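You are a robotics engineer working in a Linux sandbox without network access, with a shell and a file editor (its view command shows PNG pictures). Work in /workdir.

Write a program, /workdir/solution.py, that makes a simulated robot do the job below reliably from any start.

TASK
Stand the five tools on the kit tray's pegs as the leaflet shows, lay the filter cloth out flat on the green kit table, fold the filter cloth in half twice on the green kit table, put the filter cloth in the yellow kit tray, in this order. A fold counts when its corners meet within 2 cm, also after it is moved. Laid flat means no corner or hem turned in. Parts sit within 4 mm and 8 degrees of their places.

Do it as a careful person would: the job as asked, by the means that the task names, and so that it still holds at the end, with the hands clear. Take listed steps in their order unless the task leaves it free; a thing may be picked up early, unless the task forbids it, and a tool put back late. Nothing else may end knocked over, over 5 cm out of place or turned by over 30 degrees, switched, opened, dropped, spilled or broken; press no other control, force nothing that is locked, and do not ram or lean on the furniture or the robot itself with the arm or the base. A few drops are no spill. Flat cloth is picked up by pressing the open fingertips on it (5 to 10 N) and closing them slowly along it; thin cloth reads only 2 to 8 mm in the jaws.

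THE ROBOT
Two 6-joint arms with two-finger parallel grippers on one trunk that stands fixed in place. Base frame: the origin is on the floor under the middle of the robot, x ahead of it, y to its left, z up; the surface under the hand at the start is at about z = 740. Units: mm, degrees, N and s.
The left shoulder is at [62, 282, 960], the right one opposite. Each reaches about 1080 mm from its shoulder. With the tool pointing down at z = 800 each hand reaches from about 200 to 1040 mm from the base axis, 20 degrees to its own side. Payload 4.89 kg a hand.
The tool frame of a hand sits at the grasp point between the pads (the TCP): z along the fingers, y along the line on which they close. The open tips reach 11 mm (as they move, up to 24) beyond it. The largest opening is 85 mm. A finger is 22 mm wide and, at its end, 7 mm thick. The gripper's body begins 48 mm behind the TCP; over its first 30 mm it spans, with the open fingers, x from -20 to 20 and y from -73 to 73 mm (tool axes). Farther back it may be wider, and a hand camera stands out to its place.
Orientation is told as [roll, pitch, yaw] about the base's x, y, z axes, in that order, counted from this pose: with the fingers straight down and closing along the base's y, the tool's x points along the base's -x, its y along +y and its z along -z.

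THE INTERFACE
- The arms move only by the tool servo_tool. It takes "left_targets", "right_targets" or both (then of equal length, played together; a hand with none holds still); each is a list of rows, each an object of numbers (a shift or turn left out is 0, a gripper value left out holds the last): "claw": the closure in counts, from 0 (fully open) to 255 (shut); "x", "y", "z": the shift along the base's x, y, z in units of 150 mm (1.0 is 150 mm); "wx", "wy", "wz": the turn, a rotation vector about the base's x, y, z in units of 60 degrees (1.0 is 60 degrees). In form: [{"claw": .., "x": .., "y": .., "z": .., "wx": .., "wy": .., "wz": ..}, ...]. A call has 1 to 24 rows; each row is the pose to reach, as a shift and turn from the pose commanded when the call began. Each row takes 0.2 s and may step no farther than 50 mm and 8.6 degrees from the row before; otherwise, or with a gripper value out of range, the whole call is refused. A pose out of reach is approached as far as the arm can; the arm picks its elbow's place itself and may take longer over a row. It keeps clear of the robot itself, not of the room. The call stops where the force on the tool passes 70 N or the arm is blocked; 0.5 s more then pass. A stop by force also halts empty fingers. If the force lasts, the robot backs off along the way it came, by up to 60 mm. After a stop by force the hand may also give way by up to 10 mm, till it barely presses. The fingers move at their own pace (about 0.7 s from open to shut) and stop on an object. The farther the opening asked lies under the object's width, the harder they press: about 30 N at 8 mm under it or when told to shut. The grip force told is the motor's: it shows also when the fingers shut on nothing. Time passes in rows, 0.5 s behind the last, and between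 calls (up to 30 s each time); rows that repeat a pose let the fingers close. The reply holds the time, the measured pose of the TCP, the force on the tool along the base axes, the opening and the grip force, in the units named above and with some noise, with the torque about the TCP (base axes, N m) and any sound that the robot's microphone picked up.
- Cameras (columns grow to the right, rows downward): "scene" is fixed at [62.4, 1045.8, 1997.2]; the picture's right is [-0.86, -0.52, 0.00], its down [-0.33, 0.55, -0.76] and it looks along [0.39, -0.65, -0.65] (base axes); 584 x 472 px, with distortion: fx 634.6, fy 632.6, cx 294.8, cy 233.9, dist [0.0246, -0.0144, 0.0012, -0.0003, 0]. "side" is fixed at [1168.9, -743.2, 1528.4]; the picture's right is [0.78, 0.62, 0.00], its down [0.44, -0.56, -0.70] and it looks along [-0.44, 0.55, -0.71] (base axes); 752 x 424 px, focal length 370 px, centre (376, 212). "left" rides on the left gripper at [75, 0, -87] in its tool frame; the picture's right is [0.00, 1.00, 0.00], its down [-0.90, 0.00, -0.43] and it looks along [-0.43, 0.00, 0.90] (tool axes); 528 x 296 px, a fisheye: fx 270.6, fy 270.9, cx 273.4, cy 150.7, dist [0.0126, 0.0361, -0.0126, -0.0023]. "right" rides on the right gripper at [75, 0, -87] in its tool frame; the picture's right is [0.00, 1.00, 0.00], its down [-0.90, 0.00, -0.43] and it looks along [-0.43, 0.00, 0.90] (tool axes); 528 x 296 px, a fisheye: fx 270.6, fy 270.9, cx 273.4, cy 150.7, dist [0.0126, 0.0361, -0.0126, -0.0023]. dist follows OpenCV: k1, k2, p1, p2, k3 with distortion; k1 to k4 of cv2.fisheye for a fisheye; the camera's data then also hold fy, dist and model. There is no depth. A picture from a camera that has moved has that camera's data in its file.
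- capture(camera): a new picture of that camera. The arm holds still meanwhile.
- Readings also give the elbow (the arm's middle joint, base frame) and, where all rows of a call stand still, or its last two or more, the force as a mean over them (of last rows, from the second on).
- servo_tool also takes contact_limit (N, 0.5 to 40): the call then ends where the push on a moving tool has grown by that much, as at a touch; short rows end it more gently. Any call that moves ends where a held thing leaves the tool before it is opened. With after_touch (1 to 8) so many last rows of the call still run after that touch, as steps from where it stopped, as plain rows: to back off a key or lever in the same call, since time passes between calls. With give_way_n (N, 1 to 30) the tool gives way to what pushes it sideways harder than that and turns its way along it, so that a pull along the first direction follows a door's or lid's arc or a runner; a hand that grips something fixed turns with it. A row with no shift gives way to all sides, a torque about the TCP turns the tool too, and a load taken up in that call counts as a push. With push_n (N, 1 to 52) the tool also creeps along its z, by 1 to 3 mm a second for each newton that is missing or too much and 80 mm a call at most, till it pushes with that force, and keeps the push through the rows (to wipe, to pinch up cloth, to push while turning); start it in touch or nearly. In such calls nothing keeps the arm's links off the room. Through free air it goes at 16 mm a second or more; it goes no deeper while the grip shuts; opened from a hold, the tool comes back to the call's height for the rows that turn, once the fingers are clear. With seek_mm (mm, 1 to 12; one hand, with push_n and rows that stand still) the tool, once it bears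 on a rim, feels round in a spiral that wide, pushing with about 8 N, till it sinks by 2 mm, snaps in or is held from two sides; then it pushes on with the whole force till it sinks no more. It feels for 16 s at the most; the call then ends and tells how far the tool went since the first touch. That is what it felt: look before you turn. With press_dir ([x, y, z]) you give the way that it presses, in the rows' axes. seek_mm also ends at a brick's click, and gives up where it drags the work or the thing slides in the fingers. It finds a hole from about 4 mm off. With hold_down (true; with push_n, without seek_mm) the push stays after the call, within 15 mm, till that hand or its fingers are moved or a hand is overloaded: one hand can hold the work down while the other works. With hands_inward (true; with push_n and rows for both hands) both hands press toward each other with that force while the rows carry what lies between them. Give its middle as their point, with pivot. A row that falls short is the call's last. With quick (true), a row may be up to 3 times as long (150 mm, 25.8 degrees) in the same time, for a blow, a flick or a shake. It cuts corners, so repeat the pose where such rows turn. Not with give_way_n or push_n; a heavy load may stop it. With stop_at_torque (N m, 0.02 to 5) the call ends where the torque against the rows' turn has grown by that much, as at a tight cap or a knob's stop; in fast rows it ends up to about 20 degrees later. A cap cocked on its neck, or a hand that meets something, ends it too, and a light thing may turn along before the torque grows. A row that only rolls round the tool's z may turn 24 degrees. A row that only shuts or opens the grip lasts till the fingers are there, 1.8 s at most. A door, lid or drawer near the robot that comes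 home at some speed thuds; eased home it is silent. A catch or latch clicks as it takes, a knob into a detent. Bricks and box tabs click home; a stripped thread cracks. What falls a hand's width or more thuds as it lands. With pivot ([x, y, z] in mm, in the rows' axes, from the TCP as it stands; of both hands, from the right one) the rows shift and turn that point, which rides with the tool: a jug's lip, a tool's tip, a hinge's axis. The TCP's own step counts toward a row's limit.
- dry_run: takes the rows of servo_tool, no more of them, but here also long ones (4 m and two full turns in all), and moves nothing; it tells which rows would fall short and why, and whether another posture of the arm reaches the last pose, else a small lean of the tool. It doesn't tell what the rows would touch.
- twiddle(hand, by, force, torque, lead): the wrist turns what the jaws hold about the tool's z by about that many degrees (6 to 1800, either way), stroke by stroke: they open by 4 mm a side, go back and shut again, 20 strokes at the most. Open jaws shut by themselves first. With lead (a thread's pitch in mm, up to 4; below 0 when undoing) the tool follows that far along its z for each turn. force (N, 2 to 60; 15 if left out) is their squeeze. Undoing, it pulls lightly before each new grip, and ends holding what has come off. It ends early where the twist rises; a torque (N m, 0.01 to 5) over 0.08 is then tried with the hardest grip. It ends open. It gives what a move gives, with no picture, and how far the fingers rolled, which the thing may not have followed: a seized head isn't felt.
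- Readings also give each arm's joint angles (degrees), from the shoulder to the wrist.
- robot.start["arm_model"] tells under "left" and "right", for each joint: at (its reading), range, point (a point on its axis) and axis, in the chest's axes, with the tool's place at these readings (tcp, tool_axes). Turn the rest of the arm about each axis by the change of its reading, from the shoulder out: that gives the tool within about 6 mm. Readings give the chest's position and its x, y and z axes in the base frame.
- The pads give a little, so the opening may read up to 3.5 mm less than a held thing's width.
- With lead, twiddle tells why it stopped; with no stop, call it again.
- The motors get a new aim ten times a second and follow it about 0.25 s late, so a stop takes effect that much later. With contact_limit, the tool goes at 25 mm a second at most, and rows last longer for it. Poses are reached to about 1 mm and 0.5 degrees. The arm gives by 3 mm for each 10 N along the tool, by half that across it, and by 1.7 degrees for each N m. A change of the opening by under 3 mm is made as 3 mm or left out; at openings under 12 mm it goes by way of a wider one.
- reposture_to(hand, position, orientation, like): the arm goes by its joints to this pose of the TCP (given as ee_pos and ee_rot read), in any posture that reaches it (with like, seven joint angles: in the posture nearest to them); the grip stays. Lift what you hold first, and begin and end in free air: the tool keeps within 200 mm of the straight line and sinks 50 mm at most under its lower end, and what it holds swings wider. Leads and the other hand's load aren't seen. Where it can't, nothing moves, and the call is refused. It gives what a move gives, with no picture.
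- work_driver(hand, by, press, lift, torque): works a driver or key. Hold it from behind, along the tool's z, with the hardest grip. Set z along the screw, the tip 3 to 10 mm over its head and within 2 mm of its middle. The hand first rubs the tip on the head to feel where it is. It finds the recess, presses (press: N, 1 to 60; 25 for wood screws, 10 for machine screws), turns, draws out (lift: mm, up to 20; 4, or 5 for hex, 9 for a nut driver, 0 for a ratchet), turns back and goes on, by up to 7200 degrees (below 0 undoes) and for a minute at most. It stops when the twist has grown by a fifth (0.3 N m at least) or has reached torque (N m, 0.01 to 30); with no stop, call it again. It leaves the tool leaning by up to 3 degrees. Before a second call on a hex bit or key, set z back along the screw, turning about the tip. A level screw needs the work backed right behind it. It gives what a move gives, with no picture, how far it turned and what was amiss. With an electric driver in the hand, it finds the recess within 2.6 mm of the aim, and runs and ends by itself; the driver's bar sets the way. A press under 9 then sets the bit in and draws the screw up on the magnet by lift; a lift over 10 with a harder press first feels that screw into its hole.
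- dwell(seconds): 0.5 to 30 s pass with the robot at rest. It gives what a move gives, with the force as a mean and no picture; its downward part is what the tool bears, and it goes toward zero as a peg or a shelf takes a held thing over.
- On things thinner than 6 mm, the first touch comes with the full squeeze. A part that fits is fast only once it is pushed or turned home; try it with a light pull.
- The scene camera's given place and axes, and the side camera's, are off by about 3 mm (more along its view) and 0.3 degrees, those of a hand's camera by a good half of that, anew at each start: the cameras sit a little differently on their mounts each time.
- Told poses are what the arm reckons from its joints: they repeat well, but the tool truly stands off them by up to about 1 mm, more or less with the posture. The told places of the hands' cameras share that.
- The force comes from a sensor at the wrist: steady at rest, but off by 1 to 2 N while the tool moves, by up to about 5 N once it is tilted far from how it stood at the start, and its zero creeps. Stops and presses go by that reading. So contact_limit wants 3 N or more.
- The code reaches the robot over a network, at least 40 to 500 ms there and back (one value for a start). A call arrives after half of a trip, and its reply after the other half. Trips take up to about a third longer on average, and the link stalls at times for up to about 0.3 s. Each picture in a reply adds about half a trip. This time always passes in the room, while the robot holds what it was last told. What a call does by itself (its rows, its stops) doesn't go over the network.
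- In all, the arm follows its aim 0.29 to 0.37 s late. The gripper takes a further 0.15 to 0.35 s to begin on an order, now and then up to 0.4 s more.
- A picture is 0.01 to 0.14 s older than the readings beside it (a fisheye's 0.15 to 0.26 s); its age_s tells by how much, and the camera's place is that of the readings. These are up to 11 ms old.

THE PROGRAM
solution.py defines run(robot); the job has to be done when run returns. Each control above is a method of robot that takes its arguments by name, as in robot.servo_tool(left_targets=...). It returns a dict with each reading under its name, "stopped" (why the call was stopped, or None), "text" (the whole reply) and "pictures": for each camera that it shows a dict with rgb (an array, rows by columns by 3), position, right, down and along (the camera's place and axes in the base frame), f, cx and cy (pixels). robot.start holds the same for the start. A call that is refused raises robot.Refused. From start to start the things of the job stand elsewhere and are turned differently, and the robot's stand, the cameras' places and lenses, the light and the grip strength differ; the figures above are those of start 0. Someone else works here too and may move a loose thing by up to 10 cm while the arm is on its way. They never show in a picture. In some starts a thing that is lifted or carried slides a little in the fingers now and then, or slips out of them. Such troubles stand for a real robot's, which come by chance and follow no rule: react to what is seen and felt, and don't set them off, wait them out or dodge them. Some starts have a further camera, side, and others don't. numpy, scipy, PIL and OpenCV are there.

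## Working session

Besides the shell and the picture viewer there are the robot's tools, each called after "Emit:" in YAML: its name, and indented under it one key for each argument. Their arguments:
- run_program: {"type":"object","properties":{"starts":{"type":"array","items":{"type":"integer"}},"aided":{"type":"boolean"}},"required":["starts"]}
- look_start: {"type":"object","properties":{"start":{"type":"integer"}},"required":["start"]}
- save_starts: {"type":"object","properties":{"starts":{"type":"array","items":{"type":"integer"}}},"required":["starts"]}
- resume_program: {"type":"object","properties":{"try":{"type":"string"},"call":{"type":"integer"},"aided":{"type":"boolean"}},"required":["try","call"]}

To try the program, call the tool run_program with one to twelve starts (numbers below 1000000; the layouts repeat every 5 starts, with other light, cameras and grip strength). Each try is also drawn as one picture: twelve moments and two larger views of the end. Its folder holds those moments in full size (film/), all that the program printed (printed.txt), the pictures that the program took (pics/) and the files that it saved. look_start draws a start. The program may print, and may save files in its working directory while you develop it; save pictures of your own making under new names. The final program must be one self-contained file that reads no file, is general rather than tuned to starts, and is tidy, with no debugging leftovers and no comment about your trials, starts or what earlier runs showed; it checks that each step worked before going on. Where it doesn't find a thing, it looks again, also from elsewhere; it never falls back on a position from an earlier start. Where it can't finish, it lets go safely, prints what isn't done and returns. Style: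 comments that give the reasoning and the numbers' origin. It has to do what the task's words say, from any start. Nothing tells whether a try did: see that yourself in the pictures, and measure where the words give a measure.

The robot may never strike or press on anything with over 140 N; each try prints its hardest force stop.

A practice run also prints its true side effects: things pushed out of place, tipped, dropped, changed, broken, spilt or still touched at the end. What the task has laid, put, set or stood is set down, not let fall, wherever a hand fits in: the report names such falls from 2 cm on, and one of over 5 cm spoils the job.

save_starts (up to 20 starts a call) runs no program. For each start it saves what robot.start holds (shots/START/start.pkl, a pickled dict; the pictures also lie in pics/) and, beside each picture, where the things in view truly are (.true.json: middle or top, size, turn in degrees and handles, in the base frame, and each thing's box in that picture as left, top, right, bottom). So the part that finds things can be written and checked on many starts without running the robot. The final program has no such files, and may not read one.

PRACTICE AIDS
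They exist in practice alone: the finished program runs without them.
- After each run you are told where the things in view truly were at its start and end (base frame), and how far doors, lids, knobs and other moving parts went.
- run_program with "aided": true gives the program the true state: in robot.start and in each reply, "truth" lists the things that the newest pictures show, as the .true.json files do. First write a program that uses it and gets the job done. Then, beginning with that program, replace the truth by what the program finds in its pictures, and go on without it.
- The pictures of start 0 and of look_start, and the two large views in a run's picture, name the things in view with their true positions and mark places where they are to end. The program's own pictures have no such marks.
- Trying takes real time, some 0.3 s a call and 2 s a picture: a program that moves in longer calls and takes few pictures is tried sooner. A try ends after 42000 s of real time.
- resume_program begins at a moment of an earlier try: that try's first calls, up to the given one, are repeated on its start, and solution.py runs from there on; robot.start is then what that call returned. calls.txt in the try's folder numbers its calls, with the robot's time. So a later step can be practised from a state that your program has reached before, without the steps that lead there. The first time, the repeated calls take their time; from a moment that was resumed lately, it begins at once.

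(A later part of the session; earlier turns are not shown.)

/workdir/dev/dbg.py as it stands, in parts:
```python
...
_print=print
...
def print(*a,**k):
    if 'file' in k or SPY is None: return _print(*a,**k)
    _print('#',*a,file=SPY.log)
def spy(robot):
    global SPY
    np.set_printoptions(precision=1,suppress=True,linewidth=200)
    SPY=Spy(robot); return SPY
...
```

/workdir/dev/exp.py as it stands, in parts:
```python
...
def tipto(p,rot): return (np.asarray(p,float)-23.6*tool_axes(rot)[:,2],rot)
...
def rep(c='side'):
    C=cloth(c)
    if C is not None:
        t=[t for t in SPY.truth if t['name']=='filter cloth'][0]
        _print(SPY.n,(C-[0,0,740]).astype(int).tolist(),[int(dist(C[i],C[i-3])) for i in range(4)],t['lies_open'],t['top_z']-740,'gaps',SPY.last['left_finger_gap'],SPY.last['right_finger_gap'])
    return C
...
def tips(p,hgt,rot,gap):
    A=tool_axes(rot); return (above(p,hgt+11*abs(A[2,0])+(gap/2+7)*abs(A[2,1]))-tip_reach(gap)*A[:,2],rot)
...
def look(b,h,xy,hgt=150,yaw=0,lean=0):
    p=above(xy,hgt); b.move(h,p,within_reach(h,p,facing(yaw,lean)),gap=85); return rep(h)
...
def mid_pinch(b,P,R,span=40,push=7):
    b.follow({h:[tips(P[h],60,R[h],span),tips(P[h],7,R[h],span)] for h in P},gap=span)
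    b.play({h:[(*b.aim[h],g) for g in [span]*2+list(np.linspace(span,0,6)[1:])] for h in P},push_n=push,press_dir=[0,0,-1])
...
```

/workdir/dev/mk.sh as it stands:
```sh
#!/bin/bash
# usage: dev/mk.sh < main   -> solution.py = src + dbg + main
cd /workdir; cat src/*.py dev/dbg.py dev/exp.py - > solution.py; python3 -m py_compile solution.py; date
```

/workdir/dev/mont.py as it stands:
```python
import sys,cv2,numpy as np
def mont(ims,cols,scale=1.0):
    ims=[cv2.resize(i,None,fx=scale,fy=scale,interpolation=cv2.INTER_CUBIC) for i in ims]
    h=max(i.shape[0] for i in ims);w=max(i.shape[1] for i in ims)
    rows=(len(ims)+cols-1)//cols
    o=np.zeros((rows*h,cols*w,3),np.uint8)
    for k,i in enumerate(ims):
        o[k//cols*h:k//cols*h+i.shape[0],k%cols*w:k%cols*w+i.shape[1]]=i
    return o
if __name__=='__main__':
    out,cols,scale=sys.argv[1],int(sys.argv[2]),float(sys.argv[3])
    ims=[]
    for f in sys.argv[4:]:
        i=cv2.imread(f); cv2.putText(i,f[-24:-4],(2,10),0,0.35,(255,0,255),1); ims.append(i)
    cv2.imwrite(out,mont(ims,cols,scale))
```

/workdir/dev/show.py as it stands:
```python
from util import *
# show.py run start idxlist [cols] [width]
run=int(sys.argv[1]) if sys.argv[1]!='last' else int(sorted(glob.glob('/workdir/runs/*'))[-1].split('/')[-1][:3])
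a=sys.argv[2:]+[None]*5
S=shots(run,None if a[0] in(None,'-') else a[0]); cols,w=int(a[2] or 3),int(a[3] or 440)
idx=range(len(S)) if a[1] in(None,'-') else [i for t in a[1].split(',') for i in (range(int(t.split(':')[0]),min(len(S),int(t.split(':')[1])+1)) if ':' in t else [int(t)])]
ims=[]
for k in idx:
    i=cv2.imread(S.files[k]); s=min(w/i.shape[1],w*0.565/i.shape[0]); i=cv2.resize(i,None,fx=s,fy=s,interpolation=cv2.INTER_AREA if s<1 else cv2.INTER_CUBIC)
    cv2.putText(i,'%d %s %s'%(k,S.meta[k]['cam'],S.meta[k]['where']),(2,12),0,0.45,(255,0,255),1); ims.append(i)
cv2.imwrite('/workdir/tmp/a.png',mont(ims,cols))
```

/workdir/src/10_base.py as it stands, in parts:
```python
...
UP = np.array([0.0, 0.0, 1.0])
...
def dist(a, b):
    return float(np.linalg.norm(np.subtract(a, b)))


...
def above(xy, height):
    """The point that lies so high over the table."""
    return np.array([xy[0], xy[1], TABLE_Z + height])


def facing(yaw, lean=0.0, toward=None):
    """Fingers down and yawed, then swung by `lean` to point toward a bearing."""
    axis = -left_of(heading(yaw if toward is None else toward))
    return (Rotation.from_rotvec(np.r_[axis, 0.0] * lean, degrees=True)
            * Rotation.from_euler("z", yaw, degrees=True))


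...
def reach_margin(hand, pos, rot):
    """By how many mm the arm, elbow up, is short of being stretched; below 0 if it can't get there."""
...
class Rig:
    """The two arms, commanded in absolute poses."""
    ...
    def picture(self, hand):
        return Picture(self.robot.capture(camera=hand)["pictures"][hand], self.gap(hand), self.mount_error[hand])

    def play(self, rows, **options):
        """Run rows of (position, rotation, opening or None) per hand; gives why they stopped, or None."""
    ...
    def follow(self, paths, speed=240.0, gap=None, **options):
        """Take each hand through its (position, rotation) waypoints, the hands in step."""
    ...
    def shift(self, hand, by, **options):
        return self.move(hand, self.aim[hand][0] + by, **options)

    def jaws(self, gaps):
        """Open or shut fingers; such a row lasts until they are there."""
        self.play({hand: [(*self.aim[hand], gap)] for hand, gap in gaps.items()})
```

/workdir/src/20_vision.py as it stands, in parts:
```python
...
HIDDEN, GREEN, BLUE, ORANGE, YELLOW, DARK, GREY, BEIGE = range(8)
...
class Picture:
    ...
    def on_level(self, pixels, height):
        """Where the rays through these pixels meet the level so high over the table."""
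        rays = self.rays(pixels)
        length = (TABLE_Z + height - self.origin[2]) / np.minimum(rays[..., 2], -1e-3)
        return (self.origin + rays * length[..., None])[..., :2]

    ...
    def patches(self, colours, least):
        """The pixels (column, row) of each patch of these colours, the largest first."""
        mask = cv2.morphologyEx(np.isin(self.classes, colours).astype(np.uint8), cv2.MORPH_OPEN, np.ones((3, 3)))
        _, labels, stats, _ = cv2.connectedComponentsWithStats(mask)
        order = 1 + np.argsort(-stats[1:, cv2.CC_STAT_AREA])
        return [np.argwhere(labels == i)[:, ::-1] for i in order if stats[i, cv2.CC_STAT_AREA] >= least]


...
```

View /workdir/tmp/a.png

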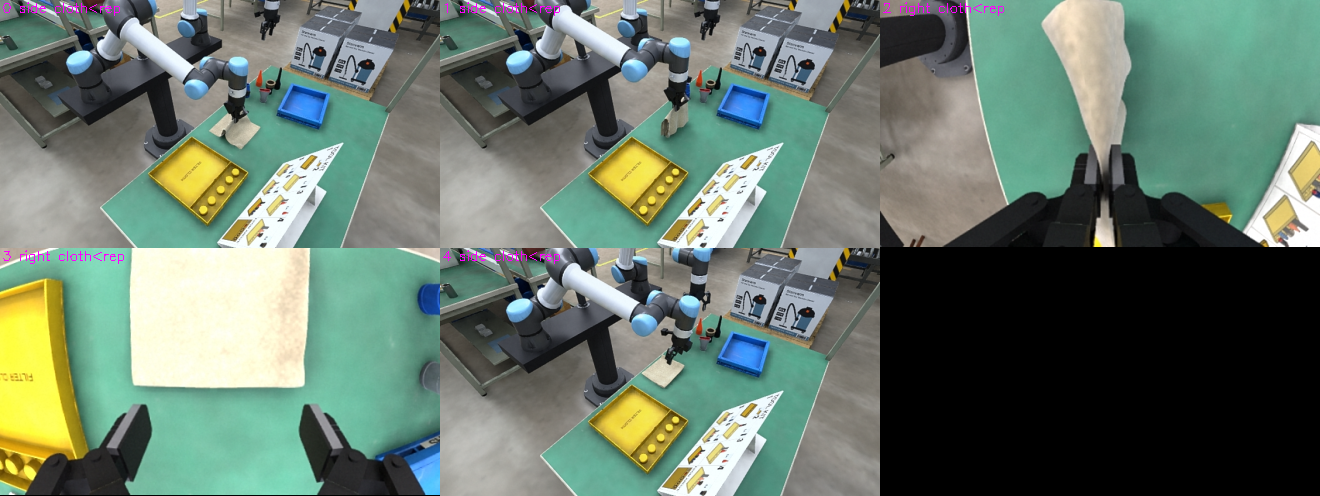

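```bash
cd /workdir && dev/mk.sh <<'E'
def run(robot):
    b=Rig(spy(robot)); h='right'
    p=b.picture(h); px=p.patches([BEIGE],5000); px=min(px,key=lambda q:dist(p.on_level(q.mean(0),8),(700,-110))); q=p.on_level(px,10)
    _print(np.percentile(q,[0.2,99.8],axis=0)); e=np.array([np.percentile(q[:,0],99.5),np.percentile(q[:,1],[0.5,99.5]).mean()])
    R=facing(-90); span=55; w=np.array([-1.,0]); mid=lambda g:e+w*(38-g/2)
    b.follow({h:[tips(mid(span),60,R,span),tips(mid(span),10,R,span)]},gap=span)
    rep('right')
    gs=[span]*2+list(np.linspace(span,0,7)[1:])
    b.play({h:[(*tips(mid(g0),10,R,span),g) for g0,g in zip([span]+gs,gs+[0])]},push_n=8,press_dir=[0,0,-1])
    rep('right')
    b.follow({h:[tips((700,e[1]),125,R,0)]},speed=120)
    rep('right')
    R2=facing(-180)
    R2=facing(0)
    b.follow({h:[tips((762,-590),165,R2,0)]},speed=200)
    rep('side')
    b.follow({h:[tips((762,y),z,R2,0) for y,z in ((-580,125),(-520,100),(-460,50),(-400,16))]},speed=150)
    b.jaws({h:24})
    b.follow({h:[tips((762,y),z,R2,0) for y,z in ((-350,20),(-350,60))]},speed=150)
    look(b,h,(780,-425),190,0,-10); rep('side')
E
```

```text
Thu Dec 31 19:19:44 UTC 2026
```

Emit:
resume_program:
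  try: "runs/017_start0"
  call: 84
  aided: true

```text
start 0: the program ran to its end; ended at 198 s after 15 calls; force stops 0; side effects: none; picture: runs/018_start0/film.png
truly, at the start (base frame, mm): crevice tool middle [763.0, 327.0, 807.0], turned -56.0 degrees; blower cone middle [661.0, 285.0, 792.0], turned -100.0 degrees; dusting brush middle [749.0, 252.0, 778.0], turned -87.0 degrees; stepped adaptor middle [661.0, 145.0, 781.0], turned -68.0 degrees; upholstery tool middle [760.0, 167.0, 777.0], turned -64.0 degrees; filter cloth middle [940.0, 253.0, 772.0], its own corners [[887.0, 219.0, 749.0], [941.0, 145.0, 749.0], [999.0, 251.0, 765.0], [958.0, 372.0, 774.0]], 19% lying open; green kit table top [965.0, -100.0, 740.0], turned -90.0 degrees; yellow kit tray top [762.0, -425.0, 744.0], turned -90.0 degrees; kit tray middle [805.0, -425.0, 755.0], turned -90.0 degrees
truly, at the end (base frame, mm): crevice tool middle [763.0, 327.0, 807.0], turned -56.0 degrees; blower cone middle [661.0, 285.0, 792.0], turned -100.0 degrees; dusting brush middle [749.0, 252.0, 778.0], turned -87.0 degrees; stepped adaptor middle [661.0, 145.0, 781.0], turned -68.0 degrees; upholstery tool middle [760.0, 167.0, 777.0], turned -64.0 degrees; filter cloth middle [757.0, -445.0, 750.0], its own corners [[809.0, -531.0, 745.0], [817.0, -535.0, 745.0], [853.0, -499.0, 746.0], [799.0, -513.0, 745.0]], 28% lying open; green kit table top [965.0, -100.0, 740.0], turned -90.0 degrees; yellow kit tray top [762.0, -426.0, 744.0], turned -90.0 degrees; kit tray middle [805.0, -426.0, 755.0], turned -90.0 degrees; cloth bin middle [963.0, 254.0, 762.0], turned -80.0 degrees; tool kit leaflet middle [1130.0, -370.0, 873.0], turned -94.0 degrees
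[[ 628.6 -208.7]
 [ 768.4  -31.6]]
3 [[623, -196, 5], [619, -197, 7], [621, -203, 9], [625, -200, 5]] [4, 6, 6, 4] 0.27 28.0 gaps 85.2 55.3
5 [[616, -187, 5], [611, -186, 7], [614, -193, 8], [617, -190, 5]] [5, 7, 5, 3] 0.22 43.0 gaps 85.2 3.2
7 [[660, -192, 2], [655, -191, 2], [677, -214, 14], [663, -194, 3]] [5, 34, 26, 3] 0.12 139.0 gaps 85.2 3.2
9 [[807, -543, 25], [809, -548, 29], [835, -603, 41], [804, -541, 23]] [6, 62, 71, 4] 0.11 178.0 gaps 85.2 3.2
14 [[809, -531, 5], [817, -535, 5], [853, -499, 6], [799, -513, 5]] [8, 50, 55, 20] 0.28 27.0 gaps 85.2 85.2
15 [[809, -531, 5], [817, -535, 5], [853, -499, 6], [799, -513, 5]] [8, 50, 55, 20] 0.28 27.0 gaps 85.2 85.2
```

```bash
cd /workdir && cat $(ls -d runs/* | tail -1)/log.txt; python3 dev/show.py last - - 3 440
```

```text
1 PIC 0 right  [[623,-196,5],[619,-197,7],[621,-203,9],[625,-200,5]] 0.27 28.0
2 t179/322  R [757.1,-120.0,29.8] [0,0,-90] F[-1,0,0] g55.3
3 PIC 1 right cloth<rep [[623,-196,5],[619,-197,7],[621,-203,9],[625,-200,5]] 0.27 28.0
4 t182/373  R [730.8,-120.0,27.3] [0,0,-90] F[2,0,8] g3.2
5 PIC 2 right cloth<rep [[616,-187,5],[611,-186,7],[614,-193,8],[617,-190,5]] 0.22 43.0
6 t185/422  R [699.2,-120.0,144.6] [0,0,-90] F[-1,0,0] g3.2
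7 PIC 3 right cloth<rep [[660,-192,2],[655,-191,2],[677,-214,14],[663,-194,3]] 0.12 139.0
8 t189/511  R [760.7,-588.9,184.6] [0,0,0] F[-1,0,0] g3.2
9 PIC 4 side cloth<rep [[807,-543,25],[809,-548,29],[835,-603,41],[804,-541,23]] 0.11 178.0
10 t193/615  R [760.5,-400.0,35.3] [0,0,0] F[0,0,1] g3.2
11 t194/650 jaws R [760.5,-400.0,35.3] [0,0,0] F[0,0,0] g24.0
12 t196/675  R [760.2,-350.5,79.1] [0,0,0] F[0,0,0] g24.0
13 t198/681 look R [778.3,-425.3,185.9] [0,10,0] F[0,0,0] g85.2
14 PIC 5 right cloth<rep [[809,-531,5],[817,-535,5],[853,-499,6],[799,-513,5]] 0.28 27.0
15 PIC 6 side cloth<rep [[809,-531,5],[817,-535,5],[853,-499,6],[799,-513,5]] 0.28 27.0
```

View /workdir/tmp/a.png

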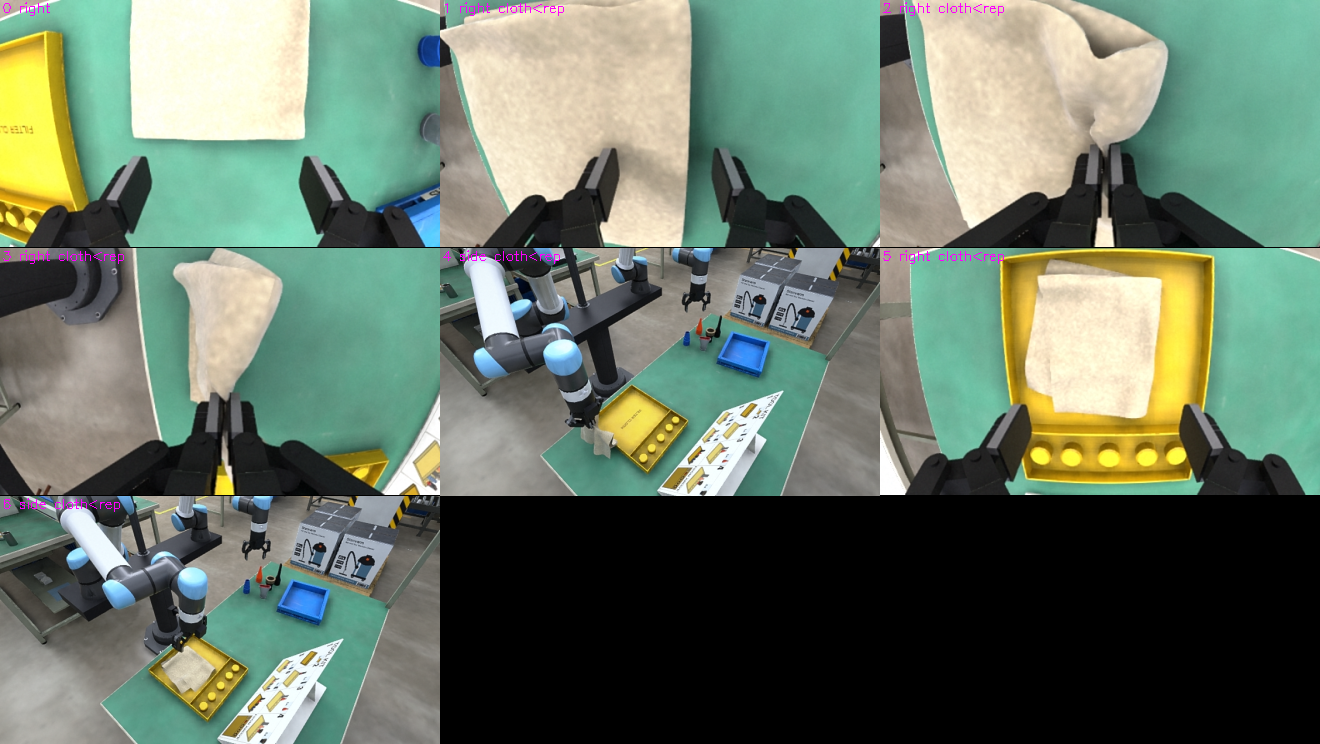

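```bash
cd /workdir && dev/mk.sh <<'E'
def run(robot):
    b=Rig(spy(robot)); h='right'
    R=facing(-90); span=70; P=np.array([768-14-span/2,-118.])
    b.follow({h:[tips(P,60,R,span),tips(P,11,R,span)]},gap=span)
    b.play({h:[(*b.aim[h],g) for g in [span]*2+list(np.linspace(span,0,6)[1:])]},push_n=8,press_dir=[0,0,-1])
    rep('right')
    b.follow({h:[tips((700,-118),105,R,0)]},speed=120)
    rep('right')
    R2=facing(0)
    b.follow({h:[tips((762,-575),110,R2,0)]},speed=200)
    rep('side')
    b.follow({h:[tips((762,y),z,R2,0) for y,z in ((-570,50),(-510,44),(-440,20))]},speed=120)
    rep('right')
    gs=[None]*2+list(np.linspace(0,span+6,7)[1:])+[span+6]
    b.play({h:[(*tips((762,-440+(g0 or 0)/2),17,R2,0),g) for g0,g in zip([0]+gs,gs)]},push_n=5,press_dir=[0,0,-1])
    b.shift(h,50*UP)
    look(b,h,(780,-425),150,0,-10); rep('side')
E
```

```text
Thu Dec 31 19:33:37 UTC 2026
```

Emit:
resume_program:
  try: "runs/017_start0"
  call: 84
  aided: true

```text
start 0: the program ran to its end; ended at 199 s after 14 calls; force stops 0; side effects: none; picture: runs/019_start0/film.png
truly, at the start (base frame, mm): crevice tool middle [763.0, 327.0, 807.0], turned -56.0 degrees; blower cone middle [661.0, 285.0, 792.0], turned -100.0 degrees; dusting brush middle [749.0, 252.0, 778.0], turned -87.0 degrees; stepped adaptor middle [661.0, 145.0, 781.0], turned -68.0 degrees; upholstery tool middle [760.0, 167.0, 777.0], turned -64.0 degrees; filter cloth middle [940.0, 253.0, 772.0], its own corners [[887.0, 219.0, 749.0], [941.0, 145.0, 749.0], [999.0, 251.0, 765.0], [958.0, 372.0, 774.0]], 19% lying open; green kit table top [965.0, -100.0, 740.0], turned -90.0 degrees; yellow kit tray top [762.0, -425.0, 744.0], turned -90.0 degrees; kit tray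 middle [805.0, -425.0, 755.0], turned -90.0 degrees
truly, at the end (base frame, mm): crevice tool middle [763.0, 327.0, 807.0], turned -56.0 degrees; blower cone middle [661.0, 285.0, 792.0], turned -100.0 degrees; dusting brush middle [749.0, 252.0, 778.0], turned -87.0 degrees; stepped adaptor middle [661.0, 145.0, 781.0], turned -68.0 degrees; upholstery tool middle [760.0, 167.0, 777.0], turned -64.0 degrees; filter cloth middle [753.0, -481.0, 758.0], its own corners [[775.0, -424.0, 745.0], [746.0, -472.0, 745.0], [829.0, -523.0, 764.0], [783.0, -420.0, 745.0]], 16% lying open; green kit table top [965.0, -100.0, 740.0], turned -90.0 degrees; yellow kit tray top [762.0, -426.0, 744.0], turned -90.0 degrees; kit tray middle [805.0, -426.0, 755.0], turned -90.0 degrees; tool kit leaflet middle [1130.0, -370.0, 873.0], turned -94.0 degrees; cloth bin middle [963.0, 254.0, 762.0], turned -80.0 degrees
3 [[635, -200, 6], [631, -199, 7], [635, -197, 11], [637, -203, 6]] [4, 6, 8, 3] 0.21 33.0 gaps 85.2 10.0
5 [[698, -182, 1], [690, -188, 4], [674, -190, 17], [701, -181, 4]] [10, 20, 31, 4] 0.11 122.0 gaps 85.2 8.8
7 [[769, -443, 5], [746, -476, 5], [794, -545, 19], [781, -439, 5]] [40, 85, 107, 12] 0.21 123.0 gaps 85.2 8.8
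9 [[776, -425, 6], [748, -472, 5], [825, -525, 24], [783, -424, 5]] [54, 95, 111, 7] 0.16 57.0 gaps 85.2 8.8
13 [[775, -424, 5], [746, -472, 5], [829, -523, 24], [783, -420, 5]] [56, 99, 114, 8] 0.16 56.0 gaps 85.2 85.2
14 [[775, -424, 5], [746, -472, 5], [829, -523, 24], [783, -420, 5]] [56, 99, 114, 8] 0.16 56.0 gaps 85.2 85.2
```

```bash
cd /workdir && cat $(ls -d runs/* | tail -1)/log.txt; python3 dev/show.py last - - 3 440
```

```text
1 t179/18  R [718.6,-117.9,26.4] [0,0,-90] F[0,-1,1] g70.4
2 t184/124  R [720.0,-117.9,28.6] [0,0,-90] F[0,-1,9] g10.0
3 PIC 0 right cloth<rep [[635,-200,6],[631,-199,7],[635,-197,11],[637,-203,6]] 0.21 33.0
4 t186/171  R [698.5,-118.5,124.4] [0,0,-90] F[0,0,0] g8.8
5 PIC 1 right cloth<rep [[698,-182,1],[690,-188,4],[674,-190,17],[701,-181,4]] 0.11 122.0
6 t190/255  R [760.6,-575.1,129.7] [0,0,0] F[-1,0,0] g8.8
7 PIC 2 side cloth<rep [[769,-443,5],[746,-476,5],[794,-545,19],[781,-439,5]] 0.21 123.0
8 t194/333  R [760.4,-439.8,39.1] [0,0,0] F[-1,0,0] g8.8
9 PIC 3 right cloth<rep [[776,-425,6],[748,-472,5],[825,-525,24],[783,-424,5]] 0.16 57.0
10 t196/401  R [760.1,-402.2,26.5] [0,0,0] F[-1,-1,0] g76.0
11 t198/424  R [760.1,-402.3,75.8] [0,0,0] F[0,0,0] g76.0
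12 t199/432 look R [779.9,-425.0,149.8] [0,10,0] F[-1,-1,1] g85.2
13 PIC 4 right cloth<rep [[775,-424,5],[746,-472,5],[829,-523,24],[783,-420,5]] 0.16 56.0
14 PIC 5 side cloth<rep [[775,-424,5],[746,-472,5],[829,-523,24],[783,-420,5]] 0.16 56.0
```

View /workdir/tmp/a.png

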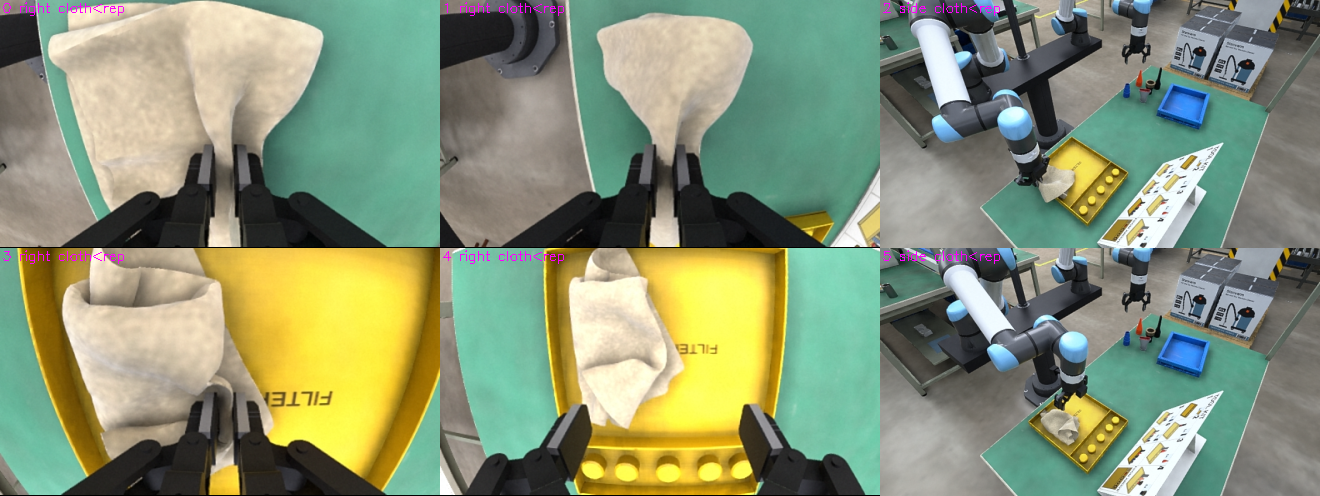

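```bash
cd /workdir && dev/mk.sh <<'E'
def run(robot):
    b=Rig(spy(robot)); h='right'
    e=np.array([768.,-120]); R=facing(90); span=55; w=np.array([-1.,0]); mid=lambda g:e+w*(38-g/2)
    b.follow({h:[tips(mid(span),60,R,span),tips(mid(span),10,R,span)]},gap=span)
    gs=[span]*2+list(np.linspace(span,0,5)[1:])
    b.play({h:[(*tips(mid(g0),10,R,span),g) for g0,g in zip([span]+gs,gs+[0])]},push_n=8,press_dir=[0,0,-1])
    rep('right')
    b.follow({h:[tips((735,-120),22,R,0),tips((770,-130),22,facing(60),0),tips((780,-160),22,facing(25),0),tips((765,-210),25,facing(0),0)]},speed=120)
    rep('right'); R2=facing(0)
    b.follow({h:[tips((762,y),z,R2,0) for y,z in ((-265,68),(-320,62))]},speed=120)
    rep('right')
    b.follow({h:[tips((762,y),z,R2,0) for y,z in ((-380,45),(-455,18))]},speed=120)
    rep('right')
    b.jaws({h:24})
    b.follow({h:[tips((762,y),z,R2,0) for y,z in ((-500,20),(-500,60))]},speed=150)
    look(b,h,(780,-425),150,0,-10)
E
```

```text
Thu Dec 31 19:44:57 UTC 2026
```

Emit:
resume_program:
  try: "runs/017_start0"
  call: 84
  aided: true

```text
start 0: the program ran to its end; ended at 195 s after 13 calls; force stops 0; side effects: none; picture: runs/020_start0/film.png
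truly, at the start (base frame, mm): crevice tool middle [763.0, 327.0, 807.0], turned -56.0 degrees; blower cone middle [661.0, 285.0, 792.0], turned -100.0 degrees; dusting brush middle [749.0, 252.0, 778.0], turned -87.0 degrees; stepped adaptor middle [661.0, 145.0, 781.0], turned -68.0 degrees; upholstery tool middle [760.0, 167.0, 777.0], turned -64.0 degrees; filter cloth middle [940.0, 253.0, 772.0], its own corners [[887.0, 219.0, 749.0], [941.0, 145.0, 749.0], [999.0, 251.0, 765.0], [958.0, 372.0, 774.0]], 19% lying open; green kit table top [965.0, -100.0, 740.0], turned -90.0 degrees; yellow kit tray top [762.0, -425.0, 744.0], turned -90.0 degrees; kit tray middle [805.0, -425.0, 755.0], turned -90.0 degrees
truly, at the end (base frame, mm): crevice tool middle [763.0, 327.0, 807.0], turned -56.0 degrees; blower cone middle [661.0, 285.0, 792.0], turned -100.0 degrees; dusting brush middle [749.0, 252.0, 778.0], turned -87.0 degrees; stepped adaptor middle [661.0, 145.0, 781.0], turned -68.0 degrees; upholstery tool middle [760.0, 167.0, 777.0], turned -64.0 degrees; filter cloth middle [763.0, -404.0, 748.0], its own corners [[689.0, -322.0, 752.0], [692.0, -319.0, 752.0], [664.0, -359.0, 748.0], [688.0, -323.0, 750.0]], 28% lying open; green kit table top [965.0, -100.0, 740.0], turned -90.0 degrees; yellow kit tray top [762.0, -426.0, 744.0], turned -90.0 degrees; kit tray middle [805.0, -426.0, 755.0], turned -90.0 degrees; tool kit leaflet middle [1130.0, -370.0, 873.0], turned -94.0 degrees; cloth bin middle [963.0, 254.0, 762.0], turned -80.0 degrees
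3 [[614, -185, 5], [609, -184, 7], [611, -191, 8], [616, -188, 5]] [5, 7, 6, 3] 0.22 44.0 gaps 85.2 4.1
5 [[665, -109, 5], [665, -104, 7], [656, -115, 8], [662, -112, 5]] [5, 14, 7, 4] 0.23 48.0 gaps 85.2 3.6
7 [[681, -214, 6], [682, -208, 7], [664, -232, 6], [678, -217, 5]] [6, 30, 20, 4] 0.22 83.0 gaps 85.2 3.6
9 [[689, -322, 11], [690, -318, 12], [665, -346, 7], [687, -323, 10]] [4, 37, 31, 2] 0.25 47.0 gaps 85.2 3.6
13 [[689, -322, 12], [692, -319, 12], [664, -359, 8], [688, -323, 10]] [4, 48, 43, 2] 0.28 27.0 gaps 85.2 85.2
```

```bash
cd /workdir && cat $(ls -d runs/* | tail -1)/log.txt | grep -v PIC; python3 dev/show.py last - - 3 440
```

```text
1 t179/14  R [757.2,-119.7,29.4] [0,0,90] F[-1,-1,1] g55.3
2 t182/66  R [730.9,-120.3,27.2] [0,0,90] F[2,0,7] g4.1
4 t185/166  R [763.6,-210.4,44.5] [0,0,0] F[0,0,-1] g3.6
6 t187/224  R [760.7,-319.8,81.5] [0,0,0] F[-1,0,0] g3.6
8 t190/285  R [760.9,-454.2,37.6] [0,0,0] F[0,1,1] g3.6
10 t191/321 jaws R [761.0,-454.1,37.5] [0,0,0] F[0,0,0] g23.6
11 t193/347  R [761.1,-500.0,79.2] [0,0,0] F[-1,0,0] g23.6
12 t194/353 look R [779.1,-424.6,145.8] [0,10,0] F[-1,-1,0] g85.2
```

View /workdir/tmp/a.png

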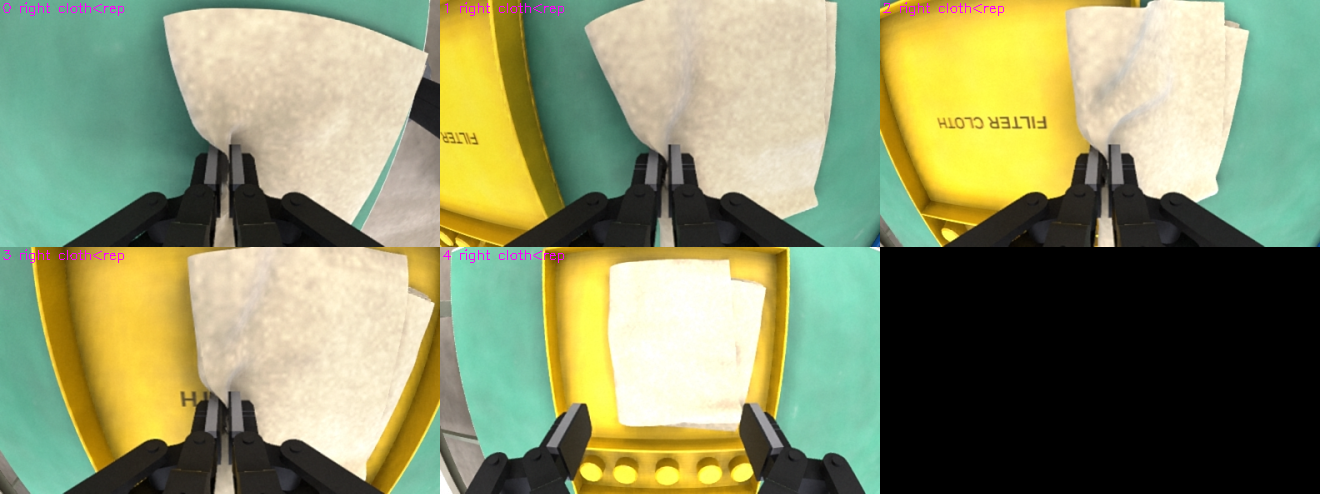

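```bash
cd /workdir && dev/mk.sh <<'E'
def run(robot):
    b=Rig(spy(robot)); h='right'
    R=facing(90); span=70; P=np.array([768-20-span/2,-125.])
    b.follow({h:[tips(P,60,R,span),tips(P,13,R,span)]},gap=span)
    b.play({h:[(*b.aim[h],g) for g in [span]*2+list(np.linspace(span,0,6)[1:])]},push_n=9,press_dir=[0,0,-1])
    rep('right')
    b.follow({h:[tips((715,-125),22,R,0),tips((750,-130),22,facing(60),0),tips((765,-160),22,facing(25),0),tips((757,-205),25,facing(0),0)]},speed=120)
    rep('right'); R2=facing(0)
    b.follow({h:[tips((757,y),z,R2,0) for y,z in ((-250,75),(-310,70))]},speed=120)
    rep('right')
    b.follow({h:[tips((757,y),z,R2,0) for y,z in ((-370,45),(-420,20))]},speed=120)
    rep('right')
    gs=[None]*2+list(np.linspace(0,span+6,7)[1:])+[span+6]
    b.play({h:[(*tips((757,-420-(g0 or 0)/2),17,R2,0),g) for g0,g in zip([0]+gs,gs)]},push_n=5,press_dir=[0,0,-1])
    b.shift(h,50*UP)
    look(b,h,(780,-425),150,0,-10)
E
```

```text
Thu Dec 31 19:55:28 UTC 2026
```

Emit:
resume_program:
  try: "runs/017_start0"
  call: 84
  aided: true

```text
start 0: the program ran to its end; ended at 202 s after 13 calls; force stops 0; side effects: none; picture: runs/021_start0/film.png
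truly, at the start (base frame, mm): crevice tool middle [763.0, 327.0, 807.0], turned -56.0 degrees; blower cone middle [661.0, 285.0, 792.0], turned -100.0 degrees; dusting brush middle [749.0, 252.0, 778.0], turned -87.0 degrees; stepped adaptor middle [661.0, 145.0, 781.0], turned -68.0 degrees; upholstery tool middle [760.0, 167.0, 777.0], turned -64.0 degrees; filter cloth middle [940.0, 253.0, 772.0], its own corners [[887.0, 219.0, 749.0], [941.0, 145.0, 749.0], [999.0, 251.0, 765.0], [958.0, 372.0, 774.0]], 19% lying open; green kit table top [965.0, -100.0, 740.0], turned -90.0 degrees; yellow kit tray top [762.0, -425.0, 744.0], turned -90.0 degrees; kit tray middle [805.0, -425.0, 755.0], turned -90.0 degrees
truly, at the end (base frame, mm): crevice tool middle [763.0, 327.0, 807.0], turned -56.0 degrees; blower cone middle [661.0, 285.0, 792.0], turned -100.0 degrees; dusting brush middle [749.0, 252.0, 778.0], turned -87.0 degrees; stepped adaptor middle [661.0, 145.0, 781.0], turned -68.0 degrees; upholstery tool middle [760.0, 167.0, 777.0], turned -64.0 degrees; filter cloth middle [761.0, -416.0, 753.0], its own corners [[674.0, -360.0, 749.0], [685.0, -350.0, 748.0], [680.0, -357.0, 752.0], [671.0, -362.0, 749.0]], 22% lying open; green kit table top [965.0, -100.0, 740.0], turned -90.0 degrees; yellow kit tray top [762.0, -426.0, 744.0], turned -90.0 degrees; kit tray middle [805.0, -426.0, 755.0], turned -90.0 degrees; tool kit leaflet middle [1130.0, -370.0, 873.0], turned -94.0 degrees; cloth bin middle [963.0, 254.0, 762.0], turned -80.0 degrees
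3 [[646, -198, 6], [642, -198, 8], [646, -201, 11], [650, -201, 6]] [4, 5, 6, 5] 0.19 47.0 gaps 85.2 11.2
5 [[677, -142, 6], [681, -139, 6], [681, -143, 9], [674, -146, 7]] [5, 5, 7, 5] 0.19 62.0 gaps 85.2 4.1
7 [[673, -279, 14], [684, -268, 8], [685, -267, 15], [671, -280, 15]] [16, 7, 19, 2] 0.14 101.0 gaps 85.2 4.1
9 [[675, -358, 11], [686, -348, 10], [684, -354, 12], [670, -361, 12]] [14, 6, 15, 5] 0.2 57.0 gaps 85.2 4.1
13 [[674, -360, 9], [685, -350, 8], [680, -357, 12], [671, -362, 9]] [14, 9, 10, 3] 0.22 42.0 gaps 85.2 85.2
```

```bash
cd /workdir && cat $(ls -d runs/* | tail -1)/log.txt | grep -v PIC; python3 dev/show.py last - - 3 440
```

```text
1 t179/15  R [712.4,-124.9,29.2] [0,0,90] F[-1,0,1] g70.4
2 t183/111  R [713.9,-124.9,27.5] [-1,0,90] F[0,-1,11] g11.2
4 t187/213  R [756.5,-205.2,44.5] [1,0,0] F[-1,0,0] g4.1
6 t189/268  R [755.9,-310.1,89.1] [0,0,0] F[-1,0,0] g4.1
8 t191/324  R [756.0,-420.7,39.7] [0,0,0] F[0,0,0] g4.1
10 t198/513  R [755.6,-458.2,35.4] [1,0,0] F[0,0,0] g76.0
11 t200/520  R [755.9,-458.4,85.6] [0,0,0] F[0,0,0] g76.0
12 t201/526 look R [780.3,-425.0,150.2] [0,10,0] F[-1,0,0] g85.2
```

View /workdir/tmp/a.png

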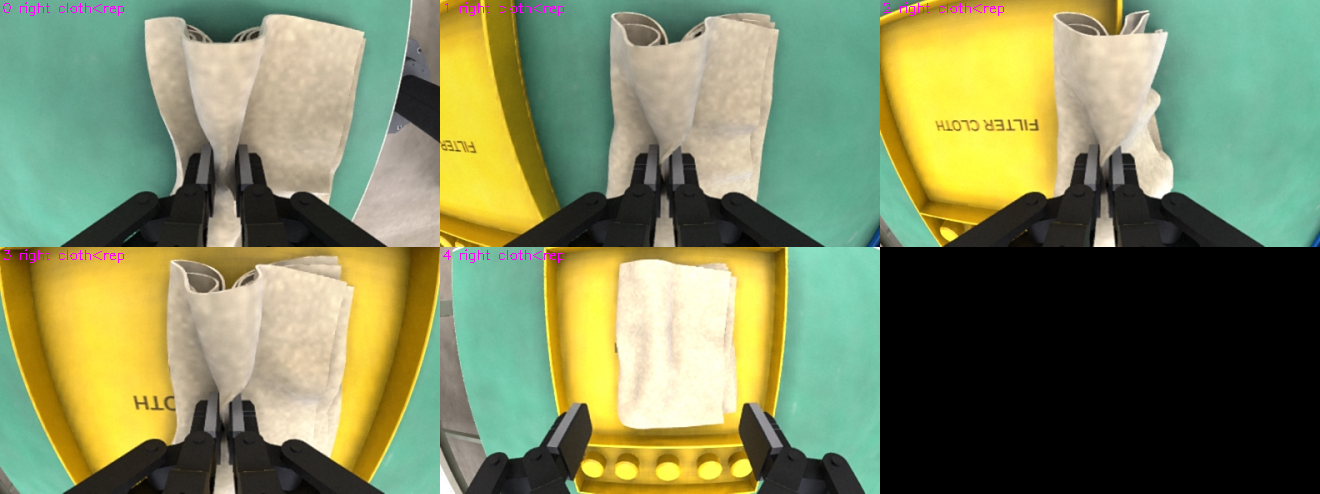

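```bash
cd /workdir && cd dev && python3 -c "
from util import *
for y in (-200,-120,-40):
  print([round(reach_margin('right',np.array([x,y,742.]),facing(yaw,l,0))) for x in (520,572) for yaw in (90,-90) for l in (0,45,90)])
" && cd .. && dev/mk.sh <<'E'
def run(robot):
    b=Rig(spy(robot)); h='right'
    R=facing(-90); P=np.array([765,-116.]); Y=P[1]
    b.follow({'left':[(above((600,420),250),facing(0))],h:[tips(P,100,R,80)]},gap=80)
    mid_pinch(b,{h:P},{h:R},span=80,push=8)
    b.follow({h:[tips(P,140,R,0),tips((810,Y),140,R,0)]},speed=150)
    rep('right')
    b.follow({h:[tips((x,Y),z,R,0) for x,z in ((750,100),(670,25),(650,12))]},speed=150)
    b.jaws({h:24})
    b.follow({h:[tips((x,Y),z,R,0) for x,z in ((605,16),(605,50))]},speed=150)
    look(b,h,(690,Y),130,0,-10)
    R2=facing(-90,90,0)
    b.follow({h:[(above((520,Y),130),R),(above((520,Y),-12),R2)],'left':[(above((650,150),150),facing(0)),(above((705,Y),100),facing(-90))]},gap=85)
    L=facing(-90); L=facing(0)
    b.follow({'left':[tips((705,Y),60,L,70),tips((705,Y),12,L,70)]},gap=70)
    p=b.aim['left'][0]
    b.play({'left':[(p+[-d,0,0],L,None) for d in (0,0,0,0,12,24,36,48,48)]},push_n=5,press_dir=[0,0,-1],hold_down=True)
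    rep('right'); rep('scene')
E
```

```text
[424, 527, 394, 424, 527, 394, 375, 485, 365, 375, 485, 365]
[384, 478, 347, 384, 478, 347, 338, 439, 321, 338, 439, 321]
[335, 421, 293, 335, 421, 293, 293, 386, 269, 293, 386, 269]
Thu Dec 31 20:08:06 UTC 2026
```

Emit:
resume_program:
  try: "runs/016_start0"
  call: 70
  aided: true

```text
start 0: the program ran to its end; ended at 182 s after 15 calls; force stops 0; side effects: wk cloth is still touched; picture: runs/022_start0/film.png
truly, at the start (base frame, mm): crevice tool middle [763.0, 327.0, 807.0], turned -56.0 degrees; blower cone middle [661.0, 285.0, 792.0], turned -100.0 degrees; dusting brush middle [749.0, 252.0, 778.0], turned -87.0 degrees; stepped adaptor middle [661.0, 145.0, 781.0], turned -68.0 degrees; upholstery tool middle [760.0, 167.0, 777.0], turned -64.0 degrees; filter cloth middle [940.0, 253.0, 772.0], its own corners [[887.0, 219.0, 749.0], [941.0, 145.0, 749.0], [999.0, 251.0, 765.0], [958.0, 372.0, 774.0]], 19% lying open; green kit table top [965.0, -100.0, 740.0], turned -90.0 degrees; yellow kit tray top [762.0, -425.0, 744.0], turned -90.0 degrees; kit tray middle [805.0, -425.0, 755.0], turned -90.0 degrees
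truly, at the end (base frame, mm): crevice tool middle [763.0, 327.0, 807.0], turned -56.0 degrees; blower cone middle [661.0, 285.0, 792.0], turned -100.0 degrees; dusting brush middle [749.0, 252.0, 778.0], turned -87.0 degrees; stepped adaptor middle [661.0, 145.0, 781.0], turned -68.0 degrees; upholstery tool middle [760.0, 167.0, 777.0], turned -64.0 degrees; filter cloth middle [645.0, -121.0, 744.0], its own corners [[725.0, -198.0, 742.0], [722.0, -193.0, 741.0], [713.0, -205.0, 741.0], [719.0, -199.0, 746.0]], 26% lying open; green kit table top [965.0, -100.0, 740.0], turned -90.0 degrees; yellow kit tray top [762.0, -426.0, 744.0], turned -90.0 degrees; kit tray middle [805.0, -426.0, 755.0], turned -90.0 degrees
5 [[811, -188, 7], [791, -190, 9], [783, -198, 14], [812, -193, 16]] [20, 12, 29, 10] 0.08 165.0 gaps 80.1 5.6
10 [[772, -198, 2], [769, -193, 1], [760, -205, 1], [767, -198, 6]] [5, 15, 11, 6] 0.26 27.0 gaps 80.1 85.2
14 [[725, -198, 2], [722, -193, 1], [713, -205, 1], [719, -199, 6]] [5, 15, 9, 7] 0.26 25.0 gaps 70.7 85.2
15 [[725, -198, 2], [722, -193, 1], [713, -205, 1], [719, -199, 6]] [5, 15, 9, 7] 0.26 25.0 gaps 70.7 85.2
```

```bash
cd /workdir && cat $(ls -d runs/* | tail -1)/log.txt | grep -v PIC; python3 dev/show.py last - - 2 528
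```

```text
1 t150/11  L [600.6,420.8,250.1] [0,0,0] F[0,1,0] g80.1 R [764.7,-115.8,112.9] [0,0,-90] F[0,0,0] g80.4
2 t152/17 mid_pinch R [765.1,-116.2,19.4] [0,0,-90] F[0,0,0] g80.4
3 t160/168 mid_pinch R [765.9,-115.9,26.0] [0,0,-90] F[0,0,7] g6.0
4 t162/203  R [808.9,-116.3,159.1] [0,0,-90] F[-1,0,0] g5.6
6 t165/243  R [649.0,-116.0,31.8] [0,0,-90] F[0,0,0] g6.0
7 t166/264 jaws R [649.0,-115.9,31.8] [0,0,-90] F[0,0,0] g24.0
8 t168/281  R [603.9,-116.3,69.2] [0,0,-90] F[0,0,0] g24.0
9 t171/289 look R [688.9,-115.9,125.4] [0,10,0] F[-1,0,0] g85.2
11 t176/308  L [705.4,-115.9,99.5] [0,0,-90] F[0,1,0] g85.2 R [519.4,-115.5,-4.5] [82,0,-90] F[1,2,1] g85.2 right hand out of reach, approached as far as the arm can: row 23 (row 23: joint 4 at its end (1 is at the shoulder); short by 12.0 mm and 7.0 degrees
12 t180/316  L [705.5,-115.7,28.2] [0,0,0] F[1,0,0] g70.0
13 t182/347  L [658.0,-115.6,19.5] [0,0,0] F[2,1,4] g70.7
```

View /workdir/tmp/a.png

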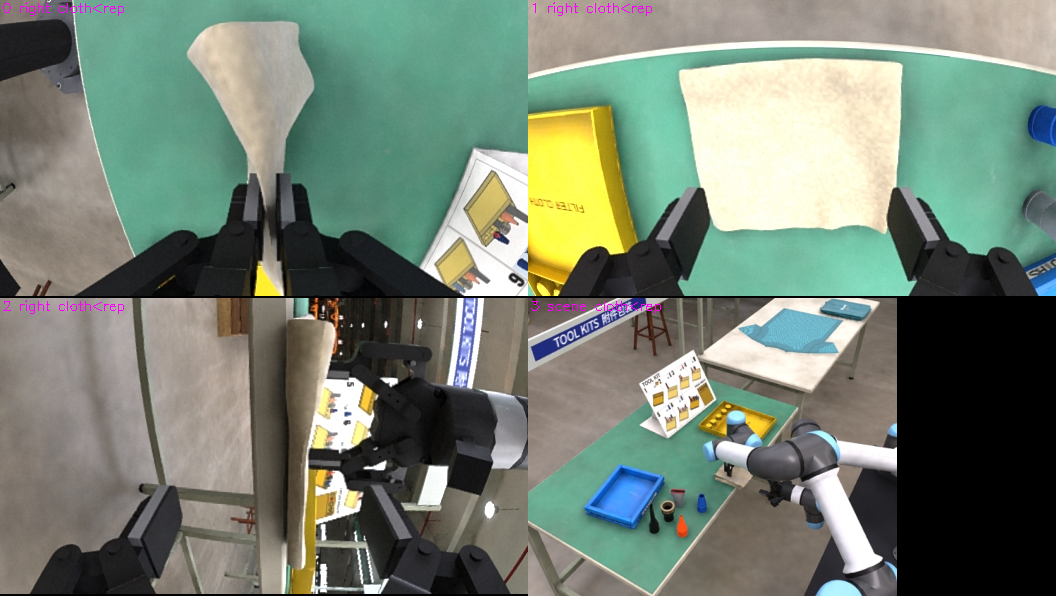

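```bash
cd /workdir && dev/mk.sh <<'E'
def run(robot):
    b=Rig(spy(robot)); h='right'; Y=-120
    R=facing(-90); R2=facing(-90,72,0); R0=facing(0)
    T=lambda xy,z,r:tipto(above(xy,z),r)
    b.follow({h:[T((560,Y),14,R2),T((594,Y),3,R2)]},gap=66,speed=120)
    b.jaws({h:0})
    b.follow({'left':[(b.aim['left'][0]+100*UP,R0),(above((650,150),200),R0)]})
    rep('right')
    b.follow({h:[T((610,Y),50,facing(-90,40,0)),T((680,Y),150,R),T((762,-225),150,R0)]},speed=150)
    rep('right')
    b.follow({h:[tips((762,y),z,R0,0) for y,z in ((-298,100),(-350,55))]},speed=150)
    rep('right')
    b.follow({h:[tips((762,y),z,R0,0) for y,z in ((-400,42),(-460,18))]},speed=150)
    b.jaws({h:24})
    b.follow({h:[tips((762,y),z,R0,0) for y,z in ((-505,20),(-505,60))]},speed=150)
    look(b,h,(780,-425),150,0,-10)
E
```

```text
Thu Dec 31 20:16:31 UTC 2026
```

Emit:
resume_program:
  try: "runs/022_start0"
  call: 85
  aided: true

```text
start 0: the program ran to its end; ended at 202 s after 13 calls; force stops 0; side effects: none; picture: runs/023_start0/film.png
truly, at the start (base frame, mm): crevice tool middle [763.0, 327.0, 807.0], turned -56.0 degrees; blower cone middle [661.0, 285.0, 792.0], turned -100.0 degrees; dusting brush middle [749.0, 252.0, 778.0], turned -87.0 degrees; stepped adaptor middle [661.0, 145.0, 781.0], turned -68.0 degrees; upholstery tool middle [760.0, 167.0, 777.0], turned -64.0 degrees; filter cloth middle [940.0, 253.0, 772.0], its own corners [[887.0, 219.0, 749.0], [941.0, 145.0, 749.0], [999.0, 251.0, 765.0], [958.0, 372.0, 774.0]], 19% lying open; green kit table top [965.0, -100.0, 740.0], turned -90.0 degrees; yellow kit tray top [762.0, -425.0, 744.0], turned -90.0 degrees; kit tray middle [805.0, -425.0, 755.0], turned -90.0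 degrees
truly, at the end (base frame, mm): crevice tool middle [763.0, 327.0, 807.0], turned -56.0 degrees; blower cone middle [661.0, 285.0, 792.0], turned -100.0 degrees; dusting brush middle [749.0, 252.0, 778.0], turned -87.0 degrees; stepped adaptor middle [661.0, 145.0, 781.0], turned -68.0 degrees; upholstery tool middle [760.0, 167.0, 777.0], turned -64.0 degrees; filter cloth middle [762.0, -426.0, 749.0], its own corners [[841.0, -344.0, 747.0], [832.0, -347.0, 746.0], [843.0, -355.0, 745.0], [839.0, -354.0, 749.0]], 26% lying open; green kit table top [965.0, -100.0, 740.0], turned -90.0 degrees; yellow kit tray top [762.0, -426.0, 744.0], turned -90.0 degrees; kit tray middle [805.0, -426.0, 755.0], turned -90.0 degrees; tool kit leaflet middle [1130.0, -370.0, 873.0], turned -94.0 degrees; cloth bin middle [963.0, 254.0, 762.0], turned -80.0 degrees
4 [[724, -198, 2], [721, -193, 1], [712, -205, 1], [719, -198, 6]] [5, 15, 11, 6] 0.26 25.0 gaps 70.0 4.1
6 [[829, -215, 16], [827, -235, 18], [835, -235, 23], [834, -214, 24]] [20, 9, 21, 9] 0.08 177.0 gaps 70.0 3.6
8 [[847, -249, 1], [837, -255, 1], [845, -263, 1], [846, -248, 2]] [11, 11, 15, 1] 0.2 81.0 gaps 70.0 3.6
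13 [[841, -344, 7], [832, -347, 6], [843, -355, 5], [839, -354, 9]] [9, 13, 5, 10] 0.26 33.0 gaps 70.0 85.2
```

```bash
cd /workdir && cat $(ls -d runs/* | tail -1)/log.txt | grep -v PIC; python3 dev/show.py last - - 2 480
```

```text
1 t184/399  R [571.4,-120.2,10.4] [72,0,-90] F[0,2,0] g66.5
2 t186/435 jaws R [571.6,-120.2,11.1] [72,0,-90] F[1,2,3] g4.1
3 t188/494  L [648.9,150.0,197.0] [0,0,0] F[0,0,-1] g70.0
5 t193/607  R [762.3,-225.1,173.9] [0,0,0] F[-1,0,0] g3.6
7 t195/660  R [762.3,-349.9,78.1] [0,0,0] F[0,0,1] g3.6
9 t197/714  R [762.3,-459.8,42.4] [0,0,0] F[0,0,2] g3.6
10 t199/743 jaws R [762.4,-459.9,41.1] [0,0,0] F[0,0,0] g23.6
11 t200/764  R [762.1,-505.1,83.3] [0,0,0] F[-1,0,0] g23.6
12 t202/769 look R [780.1,-424.5,149.6] [0,10,0] F[-1,-1,0] g85.2
```

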